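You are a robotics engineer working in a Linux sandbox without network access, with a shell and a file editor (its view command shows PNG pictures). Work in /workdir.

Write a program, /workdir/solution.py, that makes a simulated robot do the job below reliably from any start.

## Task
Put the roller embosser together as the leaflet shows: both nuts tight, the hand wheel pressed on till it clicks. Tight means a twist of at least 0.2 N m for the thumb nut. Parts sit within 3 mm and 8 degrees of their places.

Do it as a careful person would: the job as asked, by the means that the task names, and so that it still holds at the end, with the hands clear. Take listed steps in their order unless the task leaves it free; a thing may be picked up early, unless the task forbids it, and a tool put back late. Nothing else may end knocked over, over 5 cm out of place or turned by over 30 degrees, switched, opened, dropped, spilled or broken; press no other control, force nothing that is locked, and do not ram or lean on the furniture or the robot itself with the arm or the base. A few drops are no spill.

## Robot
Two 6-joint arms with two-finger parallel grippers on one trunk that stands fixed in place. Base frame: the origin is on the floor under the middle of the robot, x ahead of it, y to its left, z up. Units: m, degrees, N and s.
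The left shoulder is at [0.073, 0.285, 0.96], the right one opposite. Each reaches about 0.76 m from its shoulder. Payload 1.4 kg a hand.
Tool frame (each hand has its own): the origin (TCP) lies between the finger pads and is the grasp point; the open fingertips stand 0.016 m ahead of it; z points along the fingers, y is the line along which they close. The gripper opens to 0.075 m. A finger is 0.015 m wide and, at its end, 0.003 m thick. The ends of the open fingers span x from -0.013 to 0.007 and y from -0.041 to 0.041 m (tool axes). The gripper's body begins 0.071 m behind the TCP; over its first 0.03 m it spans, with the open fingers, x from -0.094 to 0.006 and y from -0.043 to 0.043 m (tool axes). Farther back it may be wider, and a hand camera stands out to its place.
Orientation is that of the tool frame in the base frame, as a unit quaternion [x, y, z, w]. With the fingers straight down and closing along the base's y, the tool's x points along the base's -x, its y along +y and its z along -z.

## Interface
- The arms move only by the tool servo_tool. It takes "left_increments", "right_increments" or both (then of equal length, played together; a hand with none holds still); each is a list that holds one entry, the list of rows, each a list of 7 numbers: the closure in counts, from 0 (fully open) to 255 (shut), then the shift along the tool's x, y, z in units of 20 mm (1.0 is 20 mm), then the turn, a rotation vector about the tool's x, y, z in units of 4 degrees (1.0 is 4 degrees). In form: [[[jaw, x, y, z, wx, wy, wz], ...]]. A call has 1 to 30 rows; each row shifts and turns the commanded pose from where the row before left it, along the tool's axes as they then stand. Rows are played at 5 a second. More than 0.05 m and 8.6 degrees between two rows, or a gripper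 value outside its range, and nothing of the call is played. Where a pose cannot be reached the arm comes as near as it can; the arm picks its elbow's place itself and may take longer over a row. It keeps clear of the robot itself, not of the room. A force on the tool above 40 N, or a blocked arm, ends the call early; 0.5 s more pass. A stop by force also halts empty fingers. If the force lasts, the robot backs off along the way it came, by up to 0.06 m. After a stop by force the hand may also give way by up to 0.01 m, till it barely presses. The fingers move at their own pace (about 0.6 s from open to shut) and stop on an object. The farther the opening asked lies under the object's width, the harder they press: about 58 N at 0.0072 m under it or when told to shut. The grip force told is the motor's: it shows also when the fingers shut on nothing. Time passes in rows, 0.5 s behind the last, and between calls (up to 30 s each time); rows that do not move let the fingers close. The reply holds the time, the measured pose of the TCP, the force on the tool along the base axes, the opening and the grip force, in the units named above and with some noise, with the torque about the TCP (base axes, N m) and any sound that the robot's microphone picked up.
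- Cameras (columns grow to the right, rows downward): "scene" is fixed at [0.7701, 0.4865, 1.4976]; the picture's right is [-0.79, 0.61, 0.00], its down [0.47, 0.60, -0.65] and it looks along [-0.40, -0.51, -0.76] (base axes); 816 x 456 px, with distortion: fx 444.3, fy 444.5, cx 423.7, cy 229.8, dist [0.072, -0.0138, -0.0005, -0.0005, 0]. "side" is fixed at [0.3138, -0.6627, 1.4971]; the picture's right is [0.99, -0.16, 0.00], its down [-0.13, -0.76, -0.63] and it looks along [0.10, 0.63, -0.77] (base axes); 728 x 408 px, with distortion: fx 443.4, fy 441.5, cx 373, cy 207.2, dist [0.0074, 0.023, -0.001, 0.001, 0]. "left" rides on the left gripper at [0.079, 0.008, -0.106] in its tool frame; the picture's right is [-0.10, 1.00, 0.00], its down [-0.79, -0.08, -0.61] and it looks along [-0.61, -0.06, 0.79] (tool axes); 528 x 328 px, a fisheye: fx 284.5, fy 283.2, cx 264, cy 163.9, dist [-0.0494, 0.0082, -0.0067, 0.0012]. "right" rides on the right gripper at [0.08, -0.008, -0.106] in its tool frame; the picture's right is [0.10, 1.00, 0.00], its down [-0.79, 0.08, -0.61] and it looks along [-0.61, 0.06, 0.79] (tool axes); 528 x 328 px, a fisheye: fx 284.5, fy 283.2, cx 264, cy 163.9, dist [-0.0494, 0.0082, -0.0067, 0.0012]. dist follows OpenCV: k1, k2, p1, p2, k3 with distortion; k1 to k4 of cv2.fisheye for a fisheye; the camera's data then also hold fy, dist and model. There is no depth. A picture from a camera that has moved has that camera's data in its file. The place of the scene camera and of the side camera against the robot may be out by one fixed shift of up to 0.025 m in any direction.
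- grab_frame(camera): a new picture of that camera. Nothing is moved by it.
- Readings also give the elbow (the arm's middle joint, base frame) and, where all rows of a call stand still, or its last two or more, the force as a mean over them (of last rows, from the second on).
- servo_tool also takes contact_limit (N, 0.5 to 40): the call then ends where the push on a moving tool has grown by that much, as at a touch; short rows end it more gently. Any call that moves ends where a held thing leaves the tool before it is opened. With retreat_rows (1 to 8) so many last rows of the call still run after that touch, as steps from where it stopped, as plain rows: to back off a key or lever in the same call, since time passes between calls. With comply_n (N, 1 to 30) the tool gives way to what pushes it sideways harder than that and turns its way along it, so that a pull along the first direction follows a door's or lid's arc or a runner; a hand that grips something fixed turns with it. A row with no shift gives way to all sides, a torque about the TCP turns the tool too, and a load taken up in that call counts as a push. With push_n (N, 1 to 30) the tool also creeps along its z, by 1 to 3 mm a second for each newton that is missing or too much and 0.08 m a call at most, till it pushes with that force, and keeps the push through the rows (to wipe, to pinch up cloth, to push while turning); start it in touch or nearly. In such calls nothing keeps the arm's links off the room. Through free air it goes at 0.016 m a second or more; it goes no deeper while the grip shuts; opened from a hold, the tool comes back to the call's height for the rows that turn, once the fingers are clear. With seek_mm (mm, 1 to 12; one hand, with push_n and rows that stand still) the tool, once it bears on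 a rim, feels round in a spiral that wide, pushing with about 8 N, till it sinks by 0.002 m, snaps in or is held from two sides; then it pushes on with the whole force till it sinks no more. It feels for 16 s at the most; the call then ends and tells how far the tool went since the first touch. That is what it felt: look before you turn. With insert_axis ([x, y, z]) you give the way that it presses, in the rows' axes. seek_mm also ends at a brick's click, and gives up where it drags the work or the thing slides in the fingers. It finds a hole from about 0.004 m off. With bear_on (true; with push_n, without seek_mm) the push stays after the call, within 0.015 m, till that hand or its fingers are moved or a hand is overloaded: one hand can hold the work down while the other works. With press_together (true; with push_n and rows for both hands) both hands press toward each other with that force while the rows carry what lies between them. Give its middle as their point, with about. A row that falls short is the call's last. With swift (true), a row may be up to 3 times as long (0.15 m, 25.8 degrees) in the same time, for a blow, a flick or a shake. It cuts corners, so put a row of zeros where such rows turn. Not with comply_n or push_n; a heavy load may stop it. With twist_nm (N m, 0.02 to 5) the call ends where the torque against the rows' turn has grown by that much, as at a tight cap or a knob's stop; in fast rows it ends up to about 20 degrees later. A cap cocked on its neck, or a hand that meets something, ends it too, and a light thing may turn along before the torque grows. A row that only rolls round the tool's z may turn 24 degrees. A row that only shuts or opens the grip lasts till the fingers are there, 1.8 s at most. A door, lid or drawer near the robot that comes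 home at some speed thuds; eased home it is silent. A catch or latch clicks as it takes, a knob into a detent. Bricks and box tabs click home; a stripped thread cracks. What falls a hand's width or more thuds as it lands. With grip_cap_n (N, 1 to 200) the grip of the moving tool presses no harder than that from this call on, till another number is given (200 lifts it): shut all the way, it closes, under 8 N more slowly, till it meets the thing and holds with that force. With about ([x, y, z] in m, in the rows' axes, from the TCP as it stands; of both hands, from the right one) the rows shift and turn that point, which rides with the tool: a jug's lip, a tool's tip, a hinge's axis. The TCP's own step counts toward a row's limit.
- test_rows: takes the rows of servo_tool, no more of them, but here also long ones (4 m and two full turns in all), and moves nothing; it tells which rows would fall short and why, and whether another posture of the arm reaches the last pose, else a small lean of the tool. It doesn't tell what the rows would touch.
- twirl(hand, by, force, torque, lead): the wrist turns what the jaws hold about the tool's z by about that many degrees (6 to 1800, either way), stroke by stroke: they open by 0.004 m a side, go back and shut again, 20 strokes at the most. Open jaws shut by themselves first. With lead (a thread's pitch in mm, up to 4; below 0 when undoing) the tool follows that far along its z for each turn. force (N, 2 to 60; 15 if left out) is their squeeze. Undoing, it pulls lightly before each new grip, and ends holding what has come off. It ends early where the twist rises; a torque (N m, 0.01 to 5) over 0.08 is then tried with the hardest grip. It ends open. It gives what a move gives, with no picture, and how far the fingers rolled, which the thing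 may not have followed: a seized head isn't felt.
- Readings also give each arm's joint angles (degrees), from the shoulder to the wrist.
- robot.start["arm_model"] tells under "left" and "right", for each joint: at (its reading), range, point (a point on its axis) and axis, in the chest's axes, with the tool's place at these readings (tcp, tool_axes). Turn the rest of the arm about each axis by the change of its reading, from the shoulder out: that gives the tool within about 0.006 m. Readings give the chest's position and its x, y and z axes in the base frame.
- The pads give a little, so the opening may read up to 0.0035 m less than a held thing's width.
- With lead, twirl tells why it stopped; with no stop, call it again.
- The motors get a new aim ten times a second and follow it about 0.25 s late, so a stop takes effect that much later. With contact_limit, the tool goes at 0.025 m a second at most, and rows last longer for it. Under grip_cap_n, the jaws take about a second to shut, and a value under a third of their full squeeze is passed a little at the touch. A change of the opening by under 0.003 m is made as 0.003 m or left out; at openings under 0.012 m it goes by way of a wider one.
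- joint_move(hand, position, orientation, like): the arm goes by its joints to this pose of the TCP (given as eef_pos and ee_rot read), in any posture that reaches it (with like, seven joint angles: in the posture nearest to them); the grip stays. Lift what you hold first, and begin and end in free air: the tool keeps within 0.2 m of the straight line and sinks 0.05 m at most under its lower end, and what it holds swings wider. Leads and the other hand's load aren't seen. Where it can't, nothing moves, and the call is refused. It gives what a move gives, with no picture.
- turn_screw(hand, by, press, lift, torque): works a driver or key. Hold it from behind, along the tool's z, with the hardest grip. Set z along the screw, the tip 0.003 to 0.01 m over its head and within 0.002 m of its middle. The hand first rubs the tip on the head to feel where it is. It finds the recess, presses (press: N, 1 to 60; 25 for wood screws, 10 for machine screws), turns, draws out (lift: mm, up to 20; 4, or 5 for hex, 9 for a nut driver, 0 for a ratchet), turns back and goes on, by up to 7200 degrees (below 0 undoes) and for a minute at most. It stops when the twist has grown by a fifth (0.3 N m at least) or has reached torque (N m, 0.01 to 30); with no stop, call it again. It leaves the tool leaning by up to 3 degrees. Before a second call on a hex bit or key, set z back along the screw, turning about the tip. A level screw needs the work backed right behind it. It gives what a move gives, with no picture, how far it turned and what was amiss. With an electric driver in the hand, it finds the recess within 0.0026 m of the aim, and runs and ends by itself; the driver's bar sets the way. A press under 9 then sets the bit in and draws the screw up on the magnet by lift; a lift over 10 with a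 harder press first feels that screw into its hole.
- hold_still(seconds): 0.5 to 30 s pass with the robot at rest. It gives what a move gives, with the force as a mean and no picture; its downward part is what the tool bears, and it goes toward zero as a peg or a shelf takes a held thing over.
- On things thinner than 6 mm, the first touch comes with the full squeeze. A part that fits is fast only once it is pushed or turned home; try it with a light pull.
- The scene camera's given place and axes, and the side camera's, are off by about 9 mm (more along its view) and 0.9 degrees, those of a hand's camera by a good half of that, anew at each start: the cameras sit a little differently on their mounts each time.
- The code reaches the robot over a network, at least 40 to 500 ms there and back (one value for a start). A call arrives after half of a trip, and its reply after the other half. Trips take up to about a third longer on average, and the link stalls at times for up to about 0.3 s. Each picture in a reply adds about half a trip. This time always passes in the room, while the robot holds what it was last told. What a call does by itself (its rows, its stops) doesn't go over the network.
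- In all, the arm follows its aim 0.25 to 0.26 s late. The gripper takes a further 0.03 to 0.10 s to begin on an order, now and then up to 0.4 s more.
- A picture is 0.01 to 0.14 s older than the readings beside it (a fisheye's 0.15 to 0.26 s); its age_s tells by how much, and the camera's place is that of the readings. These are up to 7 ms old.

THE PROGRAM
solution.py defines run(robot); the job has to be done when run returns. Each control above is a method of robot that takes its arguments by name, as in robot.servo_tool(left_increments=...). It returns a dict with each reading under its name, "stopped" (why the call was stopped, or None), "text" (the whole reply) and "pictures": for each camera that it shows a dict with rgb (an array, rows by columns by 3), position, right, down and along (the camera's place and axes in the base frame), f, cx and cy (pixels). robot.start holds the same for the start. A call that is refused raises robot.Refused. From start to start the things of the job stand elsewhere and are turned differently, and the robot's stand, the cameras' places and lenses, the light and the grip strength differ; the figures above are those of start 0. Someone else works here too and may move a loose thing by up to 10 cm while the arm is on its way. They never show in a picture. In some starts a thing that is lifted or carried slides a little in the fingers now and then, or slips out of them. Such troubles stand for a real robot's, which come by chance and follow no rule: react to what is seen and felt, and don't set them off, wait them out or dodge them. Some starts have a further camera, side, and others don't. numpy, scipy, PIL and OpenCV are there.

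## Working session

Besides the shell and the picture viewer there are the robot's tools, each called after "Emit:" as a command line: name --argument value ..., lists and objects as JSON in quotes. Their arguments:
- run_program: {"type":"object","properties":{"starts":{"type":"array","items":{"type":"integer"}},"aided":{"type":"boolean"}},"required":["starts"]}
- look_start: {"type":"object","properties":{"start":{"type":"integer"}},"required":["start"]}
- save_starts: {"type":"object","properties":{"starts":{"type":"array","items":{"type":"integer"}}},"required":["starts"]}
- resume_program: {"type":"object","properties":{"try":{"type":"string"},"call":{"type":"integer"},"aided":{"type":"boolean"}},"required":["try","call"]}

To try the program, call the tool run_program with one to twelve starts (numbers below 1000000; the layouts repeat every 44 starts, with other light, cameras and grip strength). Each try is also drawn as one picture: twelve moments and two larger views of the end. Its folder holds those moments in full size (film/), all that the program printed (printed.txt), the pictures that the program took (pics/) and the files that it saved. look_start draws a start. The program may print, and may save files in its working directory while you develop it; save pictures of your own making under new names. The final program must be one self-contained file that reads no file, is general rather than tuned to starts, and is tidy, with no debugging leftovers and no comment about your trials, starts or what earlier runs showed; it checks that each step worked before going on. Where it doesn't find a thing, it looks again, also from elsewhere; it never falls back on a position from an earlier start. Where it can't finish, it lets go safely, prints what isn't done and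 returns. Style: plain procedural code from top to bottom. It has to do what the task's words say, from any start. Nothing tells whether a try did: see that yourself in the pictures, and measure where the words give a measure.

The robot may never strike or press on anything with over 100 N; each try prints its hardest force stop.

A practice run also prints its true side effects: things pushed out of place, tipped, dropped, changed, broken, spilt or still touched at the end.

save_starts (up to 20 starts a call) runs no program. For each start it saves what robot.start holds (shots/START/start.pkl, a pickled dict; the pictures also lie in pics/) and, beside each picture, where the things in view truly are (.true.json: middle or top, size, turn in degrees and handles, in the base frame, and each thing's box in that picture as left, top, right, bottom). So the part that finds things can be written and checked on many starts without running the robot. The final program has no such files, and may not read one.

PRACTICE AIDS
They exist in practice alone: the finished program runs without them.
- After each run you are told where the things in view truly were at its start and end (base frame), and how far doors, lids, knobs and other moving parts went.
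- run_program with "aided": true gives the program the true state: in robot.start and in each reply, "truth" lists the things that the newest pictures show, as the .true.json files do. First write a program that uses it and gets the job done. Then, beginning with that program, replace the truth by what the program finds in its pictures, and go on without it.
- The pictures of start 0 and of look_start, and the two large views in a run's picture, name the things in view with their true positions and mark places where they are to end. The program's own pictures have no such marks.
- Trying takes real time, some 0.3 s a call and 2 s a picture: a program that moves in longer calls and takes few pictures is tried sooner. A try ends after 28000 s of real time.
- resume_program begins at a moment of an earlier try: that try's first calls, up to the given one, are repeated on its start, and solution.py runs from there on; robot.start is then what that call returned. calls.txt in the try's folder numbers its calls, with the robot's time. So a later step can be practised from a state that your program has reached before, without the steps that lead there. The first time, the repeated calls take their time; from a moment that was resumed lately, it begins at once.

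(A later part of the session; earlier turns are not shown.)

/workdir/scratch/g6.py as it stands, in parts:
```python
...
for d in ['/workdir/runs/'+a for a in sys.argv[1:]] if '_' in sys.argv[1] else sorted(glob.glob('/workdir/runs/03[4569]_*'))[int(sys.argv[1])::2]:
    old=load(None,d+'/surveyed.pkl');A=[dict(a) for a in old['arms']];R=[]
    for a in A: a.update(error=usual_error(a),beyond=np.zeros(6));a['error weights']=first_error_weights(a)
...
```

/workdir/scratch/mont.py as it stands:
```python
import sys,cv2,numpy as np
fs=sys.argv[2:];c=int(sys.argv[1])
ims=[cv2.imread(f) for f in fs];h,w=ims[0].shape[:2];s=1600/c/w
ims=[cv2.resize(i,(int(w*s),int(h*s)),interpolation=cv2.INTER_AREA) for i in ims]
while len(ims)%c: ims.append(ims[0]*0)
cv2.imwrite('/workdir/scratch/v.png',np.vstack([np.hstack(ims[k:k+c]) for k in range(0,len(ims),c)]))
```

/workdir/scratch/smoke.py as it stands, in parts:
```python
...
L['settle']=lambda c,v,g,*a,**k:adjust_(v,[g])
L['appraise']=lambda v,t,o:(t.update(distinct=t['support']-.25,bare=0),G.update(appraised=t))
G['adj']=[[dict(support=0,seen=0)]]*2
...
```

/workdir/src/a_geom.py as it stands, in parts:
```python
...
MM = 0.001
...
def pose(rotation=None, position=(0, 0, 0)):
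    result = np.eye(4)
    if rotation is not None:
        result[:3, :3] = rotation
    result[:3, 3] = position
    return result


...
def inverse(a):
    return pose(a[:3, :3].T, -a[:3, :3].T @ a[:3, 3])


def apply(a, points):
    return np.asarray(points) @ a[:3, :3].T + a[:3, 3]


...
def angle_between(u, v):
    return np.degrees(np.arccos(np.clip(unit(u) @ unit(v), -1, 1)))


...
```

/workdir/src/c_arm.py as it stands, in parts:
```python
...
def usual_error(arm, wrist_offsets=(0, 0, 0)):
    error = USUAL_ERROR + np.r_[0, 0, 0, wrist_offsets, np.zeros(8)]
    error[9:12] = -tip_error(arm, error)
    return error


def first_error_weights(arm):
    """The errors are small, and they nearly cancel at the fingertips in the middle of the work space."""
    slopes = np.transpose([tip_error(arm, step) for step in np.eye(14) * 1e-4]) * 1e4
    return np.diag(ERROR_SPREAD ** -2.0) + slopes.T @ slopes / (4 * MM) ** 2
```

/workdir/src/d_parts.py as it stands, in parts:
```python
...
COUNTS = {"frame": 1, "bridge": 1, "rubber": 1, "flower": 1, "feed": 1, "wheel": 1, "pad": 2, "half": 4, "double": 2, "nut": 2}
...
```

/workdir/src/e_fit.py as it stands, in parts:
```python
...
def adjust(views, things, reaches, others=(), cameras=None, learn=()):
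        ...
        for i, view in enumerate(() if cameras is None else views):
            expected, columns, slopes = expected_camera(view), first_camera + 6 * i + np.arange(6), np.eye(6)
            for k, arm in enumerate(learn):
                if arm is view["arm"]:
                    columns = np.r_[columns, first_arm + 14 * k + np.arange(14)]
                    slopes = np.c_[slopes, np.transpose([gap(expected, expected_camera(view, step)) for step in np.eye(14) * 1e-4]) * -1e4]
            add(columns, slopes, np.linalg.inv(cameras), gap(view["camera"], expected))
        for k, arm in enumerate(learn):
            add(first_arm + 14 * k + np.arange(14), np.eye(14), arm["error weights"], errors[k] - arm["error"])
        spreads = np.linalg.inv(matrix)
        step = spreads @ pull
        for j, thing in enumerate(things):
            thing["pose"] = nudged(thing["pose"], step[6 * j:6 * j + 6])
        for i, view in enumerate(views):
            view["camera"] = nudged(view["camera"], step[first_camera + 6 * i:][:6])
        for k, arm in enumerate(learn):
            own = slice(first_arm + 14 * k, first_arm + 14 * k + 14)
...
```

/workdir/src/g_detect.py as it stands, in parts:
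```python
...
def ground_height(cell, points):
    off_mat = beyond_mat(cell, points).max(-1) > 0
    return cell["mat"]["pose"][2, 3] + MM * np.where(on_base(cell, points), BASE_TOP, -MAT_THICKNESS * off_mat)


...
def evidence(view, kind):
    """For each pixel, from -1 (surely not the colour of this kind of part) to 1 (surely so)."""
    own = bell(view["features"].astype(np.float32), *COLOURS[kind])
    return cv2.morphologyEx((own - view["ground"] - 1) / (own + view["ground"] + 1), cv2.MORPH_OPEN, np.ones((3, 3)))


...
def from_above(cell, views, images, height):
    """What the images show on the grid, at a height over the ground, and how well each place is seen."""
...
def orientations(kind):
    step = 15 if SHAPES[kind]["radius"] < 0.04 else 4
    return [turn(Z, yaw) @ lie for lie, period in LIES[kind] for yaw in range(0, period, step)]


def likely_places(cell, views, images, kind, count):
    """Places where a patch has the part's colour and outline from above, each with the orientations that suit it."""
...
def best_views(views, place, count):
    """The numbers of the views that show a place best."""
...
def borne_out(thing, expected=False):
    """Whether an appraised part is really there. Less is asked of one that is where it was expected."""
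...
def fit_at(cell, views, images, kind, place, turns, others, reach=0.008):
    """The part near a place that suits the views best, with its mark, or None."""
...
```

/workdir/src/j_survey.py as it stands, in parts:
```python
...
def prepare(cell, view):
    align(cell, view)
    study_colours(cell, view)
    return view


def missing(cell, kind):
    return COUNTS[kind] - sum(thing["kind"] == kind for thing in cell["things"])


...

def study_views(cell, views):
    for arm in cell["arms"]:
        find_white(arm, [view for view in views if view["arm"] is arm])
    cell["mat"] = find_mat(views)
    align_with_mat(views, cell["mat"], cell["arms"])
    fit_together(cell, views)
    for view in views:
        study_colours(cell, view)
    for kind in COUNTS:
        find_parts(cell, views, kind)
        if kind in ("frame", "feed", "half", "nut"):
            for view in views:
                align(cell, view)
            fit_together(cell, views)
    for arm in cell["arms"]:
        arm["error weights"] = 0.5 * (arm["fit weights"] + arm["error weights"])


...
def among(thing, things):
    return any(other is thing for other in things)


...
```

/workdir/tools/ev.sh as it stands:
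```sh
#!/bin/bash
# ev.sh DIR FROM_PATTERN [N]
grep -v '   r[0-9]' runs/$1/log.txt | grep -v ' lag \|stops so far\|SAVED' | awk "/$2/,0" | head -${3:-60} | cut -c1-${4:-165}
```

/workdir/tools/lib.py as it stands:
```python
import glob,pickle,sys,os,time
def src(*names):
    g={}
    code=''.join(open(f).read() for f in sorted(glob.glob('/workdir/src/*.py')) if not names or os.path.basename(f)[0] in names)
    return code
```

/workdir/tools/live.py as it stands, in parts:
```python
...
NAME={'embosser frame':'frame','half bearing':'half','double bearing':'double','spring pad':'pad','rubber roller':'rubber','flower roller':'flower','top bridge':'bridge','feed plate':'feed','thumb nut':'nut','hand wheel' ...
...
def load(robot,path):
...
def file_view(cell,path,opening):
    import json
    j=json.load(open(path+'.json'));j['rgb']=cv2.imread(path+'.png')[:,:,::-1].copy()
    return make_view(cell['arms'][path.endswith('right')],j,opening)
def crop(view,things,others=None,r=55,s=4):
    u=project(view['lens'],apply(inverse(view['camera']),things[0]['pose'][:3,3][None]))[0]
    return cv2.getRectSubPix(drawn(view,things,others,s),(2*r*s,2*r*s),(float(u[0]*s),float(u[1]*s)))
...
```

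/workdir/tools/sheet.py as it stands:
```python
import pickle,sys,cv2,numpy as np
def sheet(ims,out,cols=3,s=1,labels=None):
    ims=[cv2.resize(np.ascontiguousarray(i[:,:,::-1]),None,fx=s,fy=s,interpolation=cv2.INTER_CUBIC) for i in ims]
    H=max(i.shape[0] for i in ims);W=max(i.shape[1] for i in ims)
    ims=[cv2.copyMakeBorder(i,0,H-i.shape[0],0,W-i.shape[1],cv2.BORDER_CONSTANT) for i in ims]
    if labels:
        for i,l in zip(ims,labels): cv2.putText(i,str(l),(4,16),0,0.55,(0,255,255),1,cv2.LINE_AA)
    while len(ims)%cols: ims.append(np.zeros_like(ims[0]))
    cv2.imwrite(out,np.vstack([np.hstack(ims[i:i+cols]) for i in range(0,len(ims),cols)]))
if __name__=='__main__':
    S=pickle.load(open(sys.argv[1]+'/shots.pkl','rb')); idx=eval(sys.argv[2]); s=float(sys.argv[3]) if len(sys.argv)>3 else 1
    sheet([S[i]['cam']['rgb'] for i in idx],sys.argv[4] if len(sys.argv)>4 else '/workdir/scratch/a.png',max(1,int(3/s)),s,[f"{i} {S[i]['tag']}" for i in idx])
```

View /workdir/scratch/v.png

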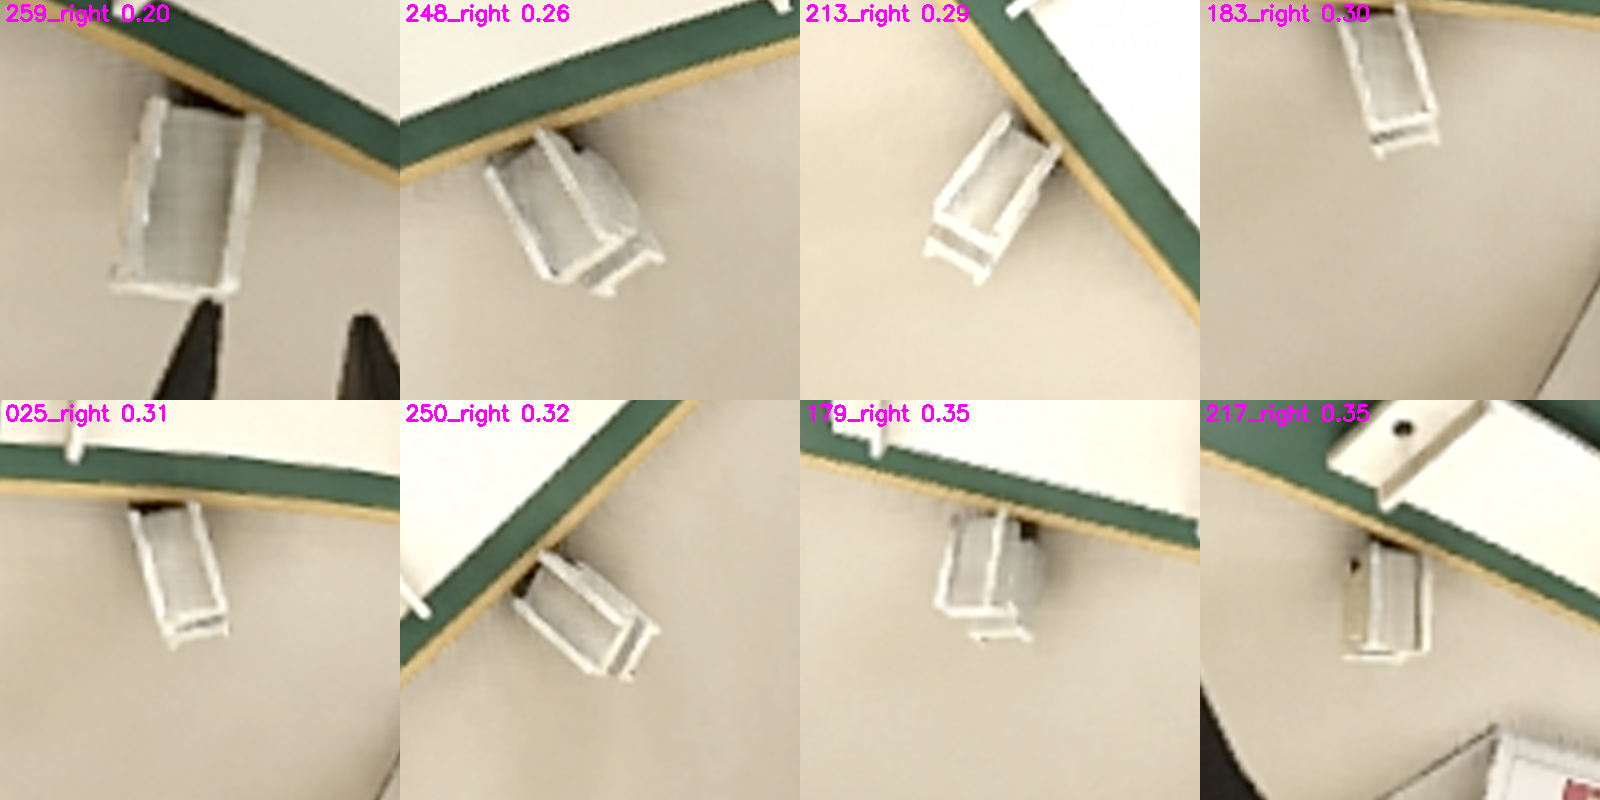

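```bash
cd /workdir; cat > scratch/s2.py <<'EOF'
# replays the search for a kind on a run's pictures. usage: s2.py RUN pkl kind x y z from to [drop]
import sys,glob,os; sys.path[:0]=['/workdir/tools']
import live
from live import *
live.log=lambda *a:None
run,pk,kind=sys.argv[1:4];P=np.array(sys.argv[4:7],float);a,b=map(int,sys.argv[7:9])
cell=load(None,f'runs/{run}/{pk}.pkl');views=[]
for f in sorted(glob.glob(f'runs/{run}/pics/*.png')):
    n=os.path.basename(f)[:-4]
    if n.endswith(('left','right')) and a<=int(n.split('_')[0])<=b:
        v=prepare(cell,file_view(cell,f[:-4],.014));v['name']=n;views.append(v)
print('missing',missing(cell,kind),'mirages',np.round(cell['mirages'],3).tolist())
images=[evidence(v,kind) for v in views]
def show(t):
    return t and 'at %s tilt %.0f sup %.2f dist %.2f bare %.2f col %.2f seen %.0f ok %s'%(t['pose'][:3,3]*1000,angle_between(t['pose'][:3,2],Z),t['support'],t['distinct'],t['bare'],t['colour'],t['seen'],borne_out(t))
L=likely_places(cell,views,images,kind,8)
for place,turns in L:
    print((place*1000).round(),'off %.0f'%(1000*np.linalg.norm((place-P)[:2])),show(fit_at(cell,views,images,kind,place,turns,cell['things'],.02 if kind=='double' else .008)))
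turns=[pose(cell['mat']['pose'][:3,:3])@o for o in orientations(kind)];place=np.r_[P[:2],ground_height(cell,P)]
t=fit_at(cell,views,images,kind,place,turns,cell['things']);print('AT TRUTH',apply(inverse(cell['mat']['pose']),P)*1000,show(t),[views[k]['name'] for k in best_views(views,place,3)])
ab=from_above(cell,views,images,{"double": 20}.get(kind,10)*MM)[0]
out=[crop(views[k],[t],cell['things'],50) for k in best_views(views,place,3)]
A=cv2.cvtColor(cv2.resize(((ab+1)*127).clip(0,255).astype(np.uint8),None,fx=400/ab.shape[0],fy=400/ab.shape[0]),cv2.COLOR_GRAY2RGB)
top=np.hstack(out);W=max(top.shape[1],A.shape[1]);pad=lambda i:np.pad(i,((0,0),(0,W-i.shape[1]),(0,0)))
cv2.imwrite('scratch/v.png',np.vstack([pad(top),pad(A)])[:,:,::-1])
EOF
export OMP_NUM_THREADS=1 OPENBLAS_NUM_THREADS=1; python scratch/s2.py 044_start924 search137 double .665 -.282 .76 160 192
```

```text
missing 1 mirages []
[336.  64. 738.] off 477 at [326.17  55.52 747.47] tilt 90 sup 0.25 dist 0.08 bare 0.38 col -0.09 seen 891 ok False
[ 594. -329.  747.] off 85 at [ 579.78 -322.29  763.13] tilt 90 sup 0.26 dist 0.00 bare 0.70 col -0.58 seen 614 ok False
[ 522. -333.  747.] off 151 at [ 521.81 -313.53  763.26] tilt 90 sup 0.16 dist 0.02 bare 0.71 col -0.60 seen 688 ok False
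[320.  48. 738.] off 477 at [334.32  34.58 768.91] tilt 90 sup 0.19 dist -0.04 bare 0.25 col -0.53 seen 584 ok False
[ 570. -329.  747.] off 106 at [ 586.04 -309.1   762.79] tilt 90 sup 0.24 dist 0.01 bare 0.41 col -0.18 seen 486 ok False
[ 643. -273.  747.] off 24 at [ 662.38 -286.43  758.36] tilt 21 sup 0.52 dist 0.18 bare 0.76 col -0.80 seen 860 ok True
[ 462. -389.  738.] off 229 at [ 465.2  -396.43  752.46] tilt 90 sup 0.28 dist -0.01 bare 0.71 col -0.22 seen 1012 ok False
[449. 232. 747.] off 557 at [470.   226.47 763.04] tilt 90 sup 0.17 dist 0.00 bare 0.11 col -0.18 seen 840 ok False
AT TRUTH [ 166.39 -276.51   12.85] at [ 662.41 -286.94  758.75] tilt 22 sup 0.49 dist 0.12 bare 0.77 col -0.79 seen 859 ok True ['183_right', '179_right', '185_right']
```

View /workdir/scratch/v.png

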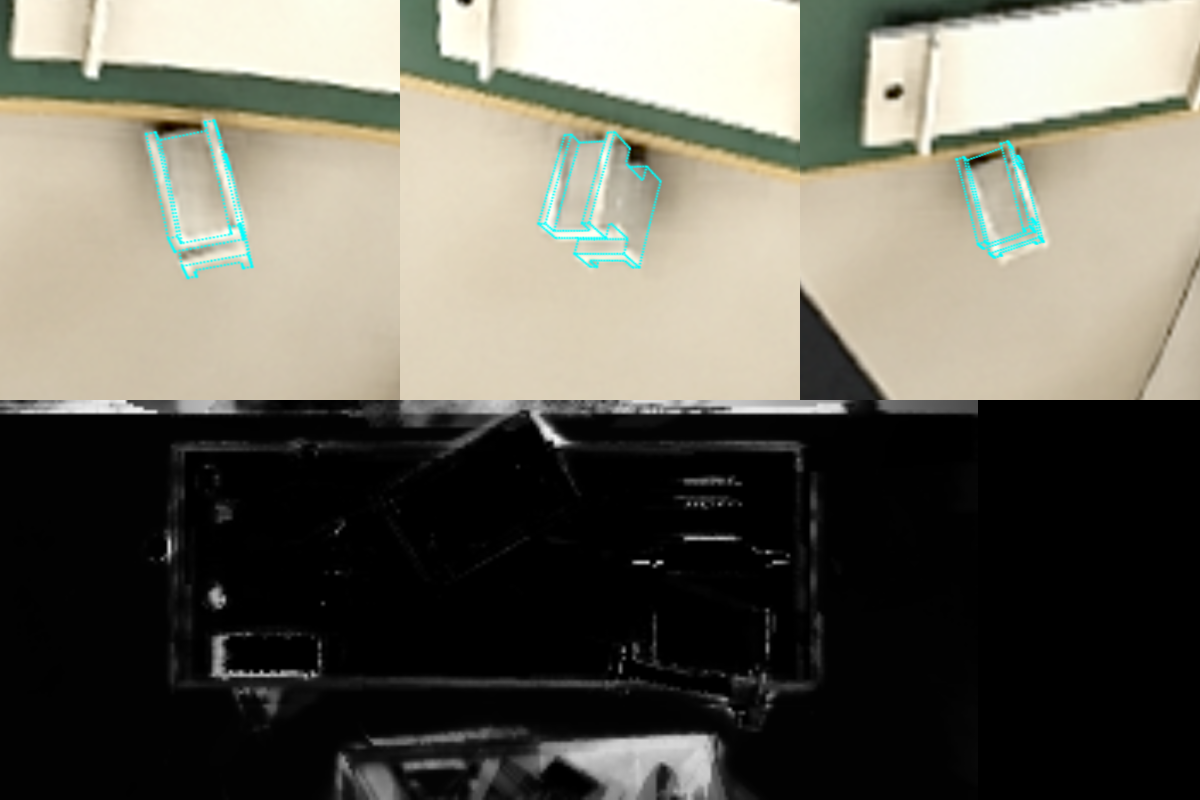

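```bash
cd /workdir; export OMP_NUM_THREADS=1 OPENBLAS_NUM_THREADS=1; tools/ev.sh 044_start934 'SEAT 12' 12 150; ls runs/044_start934/*.jpg | tail -4; awk -F'[][]' '$2>=447 && $2<=458' runs/044_start934/moves.txt | cut -c1-110; python scratch/mont.py 2 $(ls runs/044_start934/*hover_nut.jpg | tail -2)
```

```text
[446] ==== SEAT 12 thumb nut t=732
[446] PLAN nut t=732 cpu 1.7 right cost 44 moves 1 rise 0.0 open 45 w 26 skew 12
[448] hover True 0.84 [-0.89  1.8  -0.78 -0.    0.01  0.62] match 0.61 beyond [ 4.69  0.2   5.93  0.02 -0.48 -0.03]
[456] take False w 45.4 False
[456] PLAN nut t=749 cpu 4.0 right cost 74 moves 1 rise 0.0 open 40 w 26 skew 0
[458] hover False 0.14 [ 15.25  12.07   8.3  -63.59 -63.71  -1.89] match 0.54 beyond [-6.38 -1.13 -3.64 -0.39  1.04  0.16]
[458] FORGET nut [ 600.86 -121.59  760.18]
[458] SEARCH nut [ 0.6  -0.12  0.75] t=755
[484] SEARCHED nut 0 t=795 [(array([366., 136., 751.]), 90)] true [(array([ 611., -120.,  754.]), 0)]
[484] PLAN nut t=795 cpu 24.0 None
[484] FORGET nut [365.6  136.02 751.19]
[484] SEARCH nut [0.37 0.14 0.75] t=795
runs/044_start934/404_look.jpg
runs/044_start934/446_check_nut.jpg
runs/044_start934/448_hover_nut.jpg
runs/044_start934/458_hover_nut.jpg
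[447] r [ 595.5 -140.6  812.5] tilt 20 F [7.4, 0.4, -0.8] w 46.2
[449] r [ 587.3 -141.5  789.5] tilt 21 F [-3.5, -0.7, 3.8] w 46.2
[450] r [ 581.5 -141.2  773. ] tilt 20 F [-0.7, -1.2, 1.6] w 46.2
[451] r [ 581.4 -142.   772.7] tilt 20 F [-1.6, 0.0, 1.8] w 46.2
[452] r [ 588.4 -136.5  771.1] tilt 20 F [0.5, -1.2, 4.2] w 46.2
[453] r [ 588.4 -135.9  770.2] tilt 20 F [-9.5, -2.3, 6.1] w 46.2
[454] r [ 596.5 -134.6  771.9] tilt 21 F [-0.4, -1.7, 5.2] w 0.0
[455] r [ 591.2 -132.3  769.8] tilt 21 F [-0.8, -1.0, 5.2] w 45.4
[456] r [ 578.9 -140.3  769.6] tilt 19 F [0.3, 0.3, -1.8] w 45.4
[457] r [ 588.5 -144.2  801.4] tilt 30 F [-7.0, 0.0, 0.8] w 40.5
```

View /workdir/scratch/v.png

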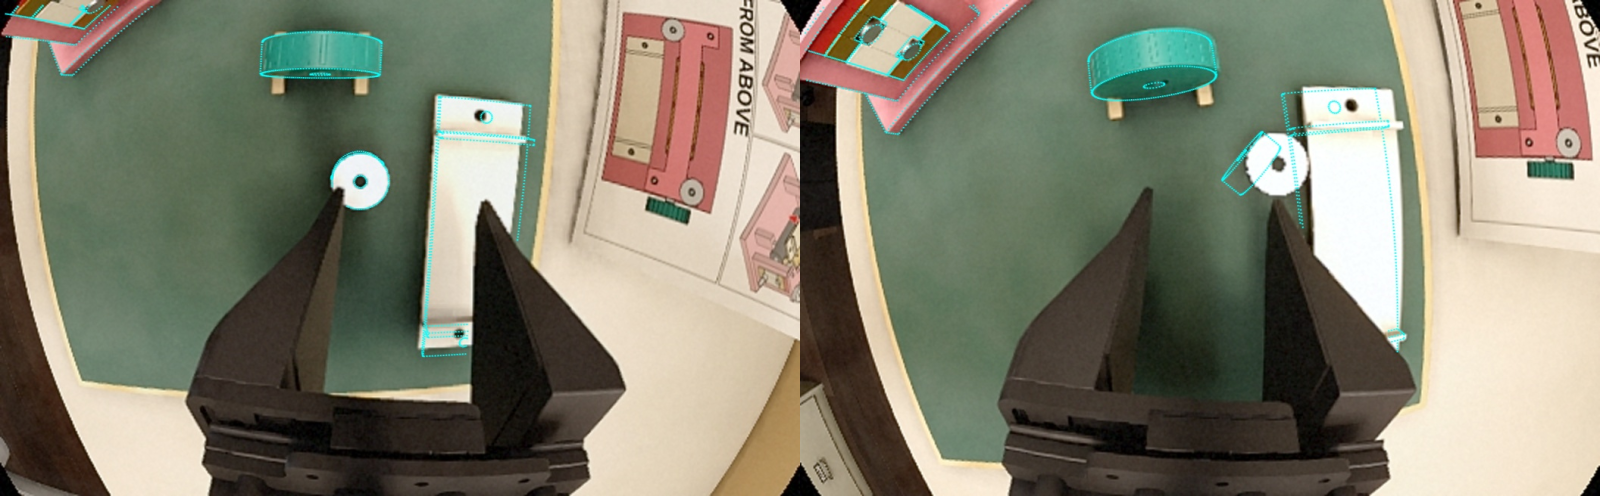

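```bash
cd /workdir; export OMP_NUM_THREADS=1 OPENBLAS_NUM_THREADS=1; ls runs/044_start934/pics | grep png | awk -F_ '$1>=490 && $1<560' | tr '\n' ' '; python - <<'EOF'
import os,glob
# picture number of the hover view at call 458
fs=sorted(glob.glob('/workdir/runs/044_start934/pics/*.png'));n=sum('grab' in l for l in open('/workdir/runs/044_start934/calls.txt').readlines()[:458]);print(n,[os.path.basename(f) for f in fs[n+1:n+20]])
EOF
```

```text
494_right.png 496_right.png 506_right.png 508_right.png 510_right.png 514_left.png 516_left.png 518_left.png 520_left.png 523_right.png 525_right.png 527_right.png 529_right.png 531_right.png 533_right.png 537_left.png 539_left.png 541_left.png 543_left.png 545_left.png 547_left.png 550_right.png 552_right.png 554_right.png 556_right.png 558_right.png 66 ['494_right.png', '496_right.png', '506_right.png', '508_right.png', '510_right.png', '514_left.png', '516_left.png', '518_left.png', '520_left.png', '523_right.png', '525_right.png', '527_right.png', '529_right.png', '531_right.png', '533_right.png', '537_left.png', '539_left.png', '541_left.png', '543_left.png']
```

```bash
cd /workdir; export OMP_NUM_THREADS=1 OPENBLAS_NUM_THREADS=1; sed -i 's/^out=\[crop(views\[k\],\[t\],cell/M=[fit_at(cell,views,images,kind,*L[0],cell["things"])];out=[crop(views[k],M,cell["things"],50) for k in best_views(views,L[0][0],1)]+[crop(views[k],[t]+cell["things"],cell/' scratch/s2.py; echo 'print("overlaps",[o["kind"] for o in cell["things"] if overlap(t,o)])' >> scratch/s2.py; python scratch/s2.py 044_start934 search458 nut .611 -.120 .754 508 533
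```

```text
missing 1 mirages [[0.586, -0.134, 0.752], [0.601, -0.122, 0.76]]
[ 610. -125.  747.] off 5 at [ 611.29 -122.97  752.04] tilt 0 sup 0.66 dist 0.45 bare 0.05 col 0.06 seen 335 ok True
[475.  69. 760.] off 233 at [481.88  68.36 772.5 ] tilt 90 sup 0.16 dist -0.11 bare 0.12 col 0.23 seen 294 ok False
[375. 128. 738.] off 343 at [365.63 136.03 751.19] tilt 90 sup 0.58 dist 0.44 bare 0.41 col -0.42 seen 112 ok True
[492.  54. 760.] off 211 at [491.11  64.12 772.42] tilt 90 sup 0.24 dist 0.02 bare 0.10 col -0.05 seen 287 ok False
[357. 256. 738.] off 454 at [357.39 248.32 751.2 ] tilt 90 sup 0.66 dist 0.19 bare 0.16 col 0.06 seen 76 ok True
[347. 468. 738.] off 645 at [355.41 476.52 751.23] tilt 90 sup 0.48 dist 0.23 bare 0.08 col 0.18 seen 51 ok False
[347. 492. 738.] off 667 at [355.43 482.49 751.15] tilt 90 sup 0.48 dist 0.24 bare 0.07 col 0.17 seen 51 ok False
[504.  34. 760.] off 187 at [511.24  29.07 772.57] tilt 90 sup 0.23 dist 0.01 bare 0.11 col -0.14 seen 240 ok False
AT TRUTH [  69.43 -230.94    6.78] at [ 611.27 -122.99  752.01] tilt 0 sup 0.66 dist 0.45 bare 0.05 col 0.09 seen 339 ok True ['529_right', '510_right', '525_right']
overlaps ['feed']
```

View /workdir/scratch/v.png

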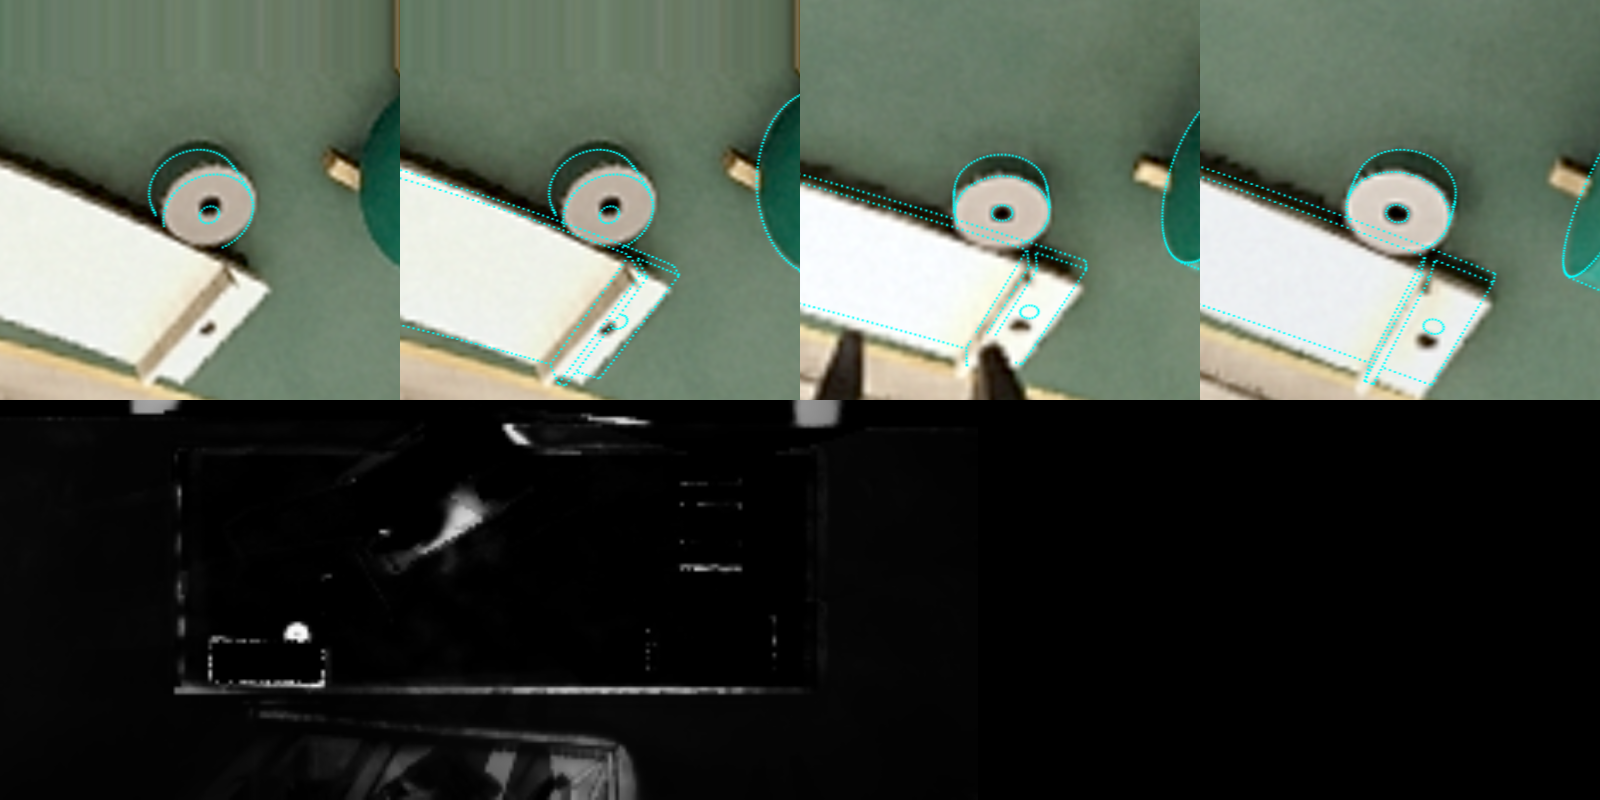

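```bash
cd /workdir; cat > scratch/r1.py <<'EOF'
# replays recorded surveys (first pictures of runs) and lists every fit with whether it is true. usage: r1.py OUT RUNDIR...
import sys,glob,os; sys.path[:0]=['/workdir/tools']
import live
from live import *
live.log=lambda *a:None;L=live.__dict__
def replay(d):
    c=load(None,d+'/surveyed.pkl');T=pickle.load(open(sorted(glob.glob(d+'/*.view'))[0],'rb'))['truth']
    fs=[f[:-4] for f in sorted(glob.glob(d+'/pics/*.png')) if f.endswith(('left.png','right.png'))][:14]
    cell={'arms':c['arms'],'things':[],'mirages':[],'mat':None,'grasps':{}}
    for a in cell['arms']: a.update(error=usual_error(a),beyond=np.zeros(6),held=None);a['error weights']=first_error_weights(a)
    views=[file_view(cell,f,.075 if '000_' in f else .0145) for f in fs];rows=[]
    def fit(cell,views,images,kind,*a,f=L['fit_at']):
        t=f(cell,views,images,kind,*a)
        if t: rows.append(t)
        return t
    old,L['fit_at']=L['fit_at'],fit
    try: L['study_views'](cell,views)
    finally: L['fit_at']=old
    out=[]
    for t in rows:
        p=apply(t['pose'],{'frame':(0,0,.056),'rubber':(.0095,0,0)}.get(t['kind'],(0,0,0)))
        e=min([np.linalg.norm(p-u['centre']) for u in T if NAME.get(u['name'])==t['kind']]+[9])
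        out.append(dict(run=d[5:],kind=t['kind'],err=e,taken=among(t,cell['things']),at=(p*1000).round(),**{k:float(t[k]) for k in('distinct','colour','bare')},**t['first']))
    return out,[k for k in COUNTS if missing(cell,k)]
f0=L['appraise']
def appraise_(v,t,o): f0(v,t,o);t['first']=dict(seen=t['seen'],support=t['support'])
L['appraise']=appraise_
R=[]
for d in sys.argv[2:]:
    t=time.process_time();r,m=replay(d);R+=r
    bad=[(x['kind'],x['at'].tolist()) for x in r if x['taken'] and x['err']>.016]
    if m or bad: print(d,'missing',m,'false',bad,flush=True)
pickle.dump(R,open(sys.argv[1],'wb'))
EOF
ls -d runs/0{36,39,40,41,44}_start* | while read d; do [ -f $d/surveyed.pkl ] && ls $d/*.view >/dev/null 2>&1 && echo $d; done > scratch/surveys.txt; wc -l scratch/surveys.txt
export OMP_NUM_THREADS=1 OPENBLAS_NUM_THREADS=1; time ( python scratch/r1.py scratch/r_old0.pkl $(awk 'NR%2==0' scratch/surveys.txt) & python scratch/r1.py scratch/r_old1.pkl $(awk 'NR%2==1' scratch/surveys.txt); wait ) 2>&1 | cut -c1-200
```

```text
60 scratch/surveys.txt
Still running in the background as job /tmp/bash_jobs.1000/f8ad1fc3f233 (pid 16988).
```

```bash
cd /workdir; cat /tmp/bash_jobs.1000/f8ad1fc3f233/stdout | tail -40; cat /tmp/bash_jobs.1000/f8ad1fc3f233/stderr | tail; wc -l src/*.py; cat scratch/r1.py
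```

```text
60 scratch/surveys.txt
runs/036_start420 missing ['double'] false []
runs/036_start469 missing ['half'] false []
runs/039_start591 missing [] false [('double', [262.0, -290.0, 751.0])]
runs/040_start621 missing ['nut'] false []
runs/040_start624 missing ['double'] false []
runs/040_start650 missing [] false [('double', [380.0, -3.0, 763.0])]
runs/040_start653 missing ['nut'] false []
runs/040_start656 missing ['double'] false []
runs/041_start704 missing ['double'] false []
runs/041_start724 missing [] false [('double', [180.0, 335.0, 748.0])]
runs/041_start723 missing ['double'] false []
runs/044_start924 missing ['double'] false []
runs/044_start929 missing ['nut'] false []

real	10m5.817s
user	19m39.763s
sys	0m5.677s
   186 src/a_geom.py
   102 src/b_track.py
    93 src/c_arm.py
   106 src/d_parts.py
   188 src/e_fit.py
    95 src/f_find.py
   307 src/g_detect.py
   206 src/h_robot.py
   214 src/j_survey.py
   356 src/k_plan.py
   227 src/l_handle.py
   163 src/m_frame.py
   170 src/m_seat.py
    75 src/n_check.py
    93 src/n_nuts.py
    47 src/o_wheel.py
   116 src/p_build.py
  2744 total
# replays recorded surveys (first pictures of runs) and lists every fit with whether it is true. usage: r1.py OUT RUNDIR...
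import sys,glob,os; sys.path[:0]=['/workdir/tools']
import live
from live import *
live.log=lambda *a:None;L=live.__dict__
def replay(d):
    c=load(None,d+'/surveyed.pkl');T=pickle.load(open(sorted(glob.glob(d+'/*.view'))[0],'rb'))['truth']
    fs=[f[:-4] for f in sorted(glob.glob(d+'/pics/*.png')) if f.endswith(('left.png','right.png'))][:14]
    cell={'arms':c['arms'],'things':[],'mirages':[],'mat':None,'grasps':{}}
    for a in cell['arms']: a.update(error=usual_error(a),beyond=np.zeros(6),held=None);a['error weights']=first_error_weights(a)
    views=[file_view(cell,f,.075 if '000_' in f else .0145) for f in fs];rows=[]
    def fit(cell,views,images,kind,*a,f=L['fit_at']):
        t=f(cell,views,images,kind,*a)
        if t: rows.append(t)
        return t
    old,L['fit_at']=L['fit_at'],fit
    try: L['study_views'](cell,views)
    finally: L['fit_at']=old
    out=[]
    for t in rows:
        p=apply(t['pose'],{'frame':(0,0,.056),'rubber':(.0095,0,0)}.get(t['kind'],(0,0,0)))
        e=min([np.linalg.norm(p-u['centre']) for u in T if NAME.get(u['name'])==t['kind']]+[9])
        out.append(dict(run=d[5:],kind=t['kind'],err=e,taken=among(t,cell['things']),at=(p*1000).round(),**{k:float(t[k]) for k in('distinct','colour','bare')},**t['first']))
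    return out,[k for k in COUNTS if missing(cell,k)]
f0=L['appraise']
def appraise_(v,t,o): f0(v,t,o);t['first']=dict(seen=t['seen'],support=t['support'])
L['appraise']=appraise_
R=[]
for d in sys.argv[2:]:
    t=time.process_time();r,m=replay(d);R+=r
    bad=[(x['kind'],x['at'].tolist()) for x in r if x['taken'] and x['err']>.016]
    if m or bad: print(d,'missing',m,'false',bad,flush=True)
pickle.dump(R,open(sys.argv[1],'wb'))
```

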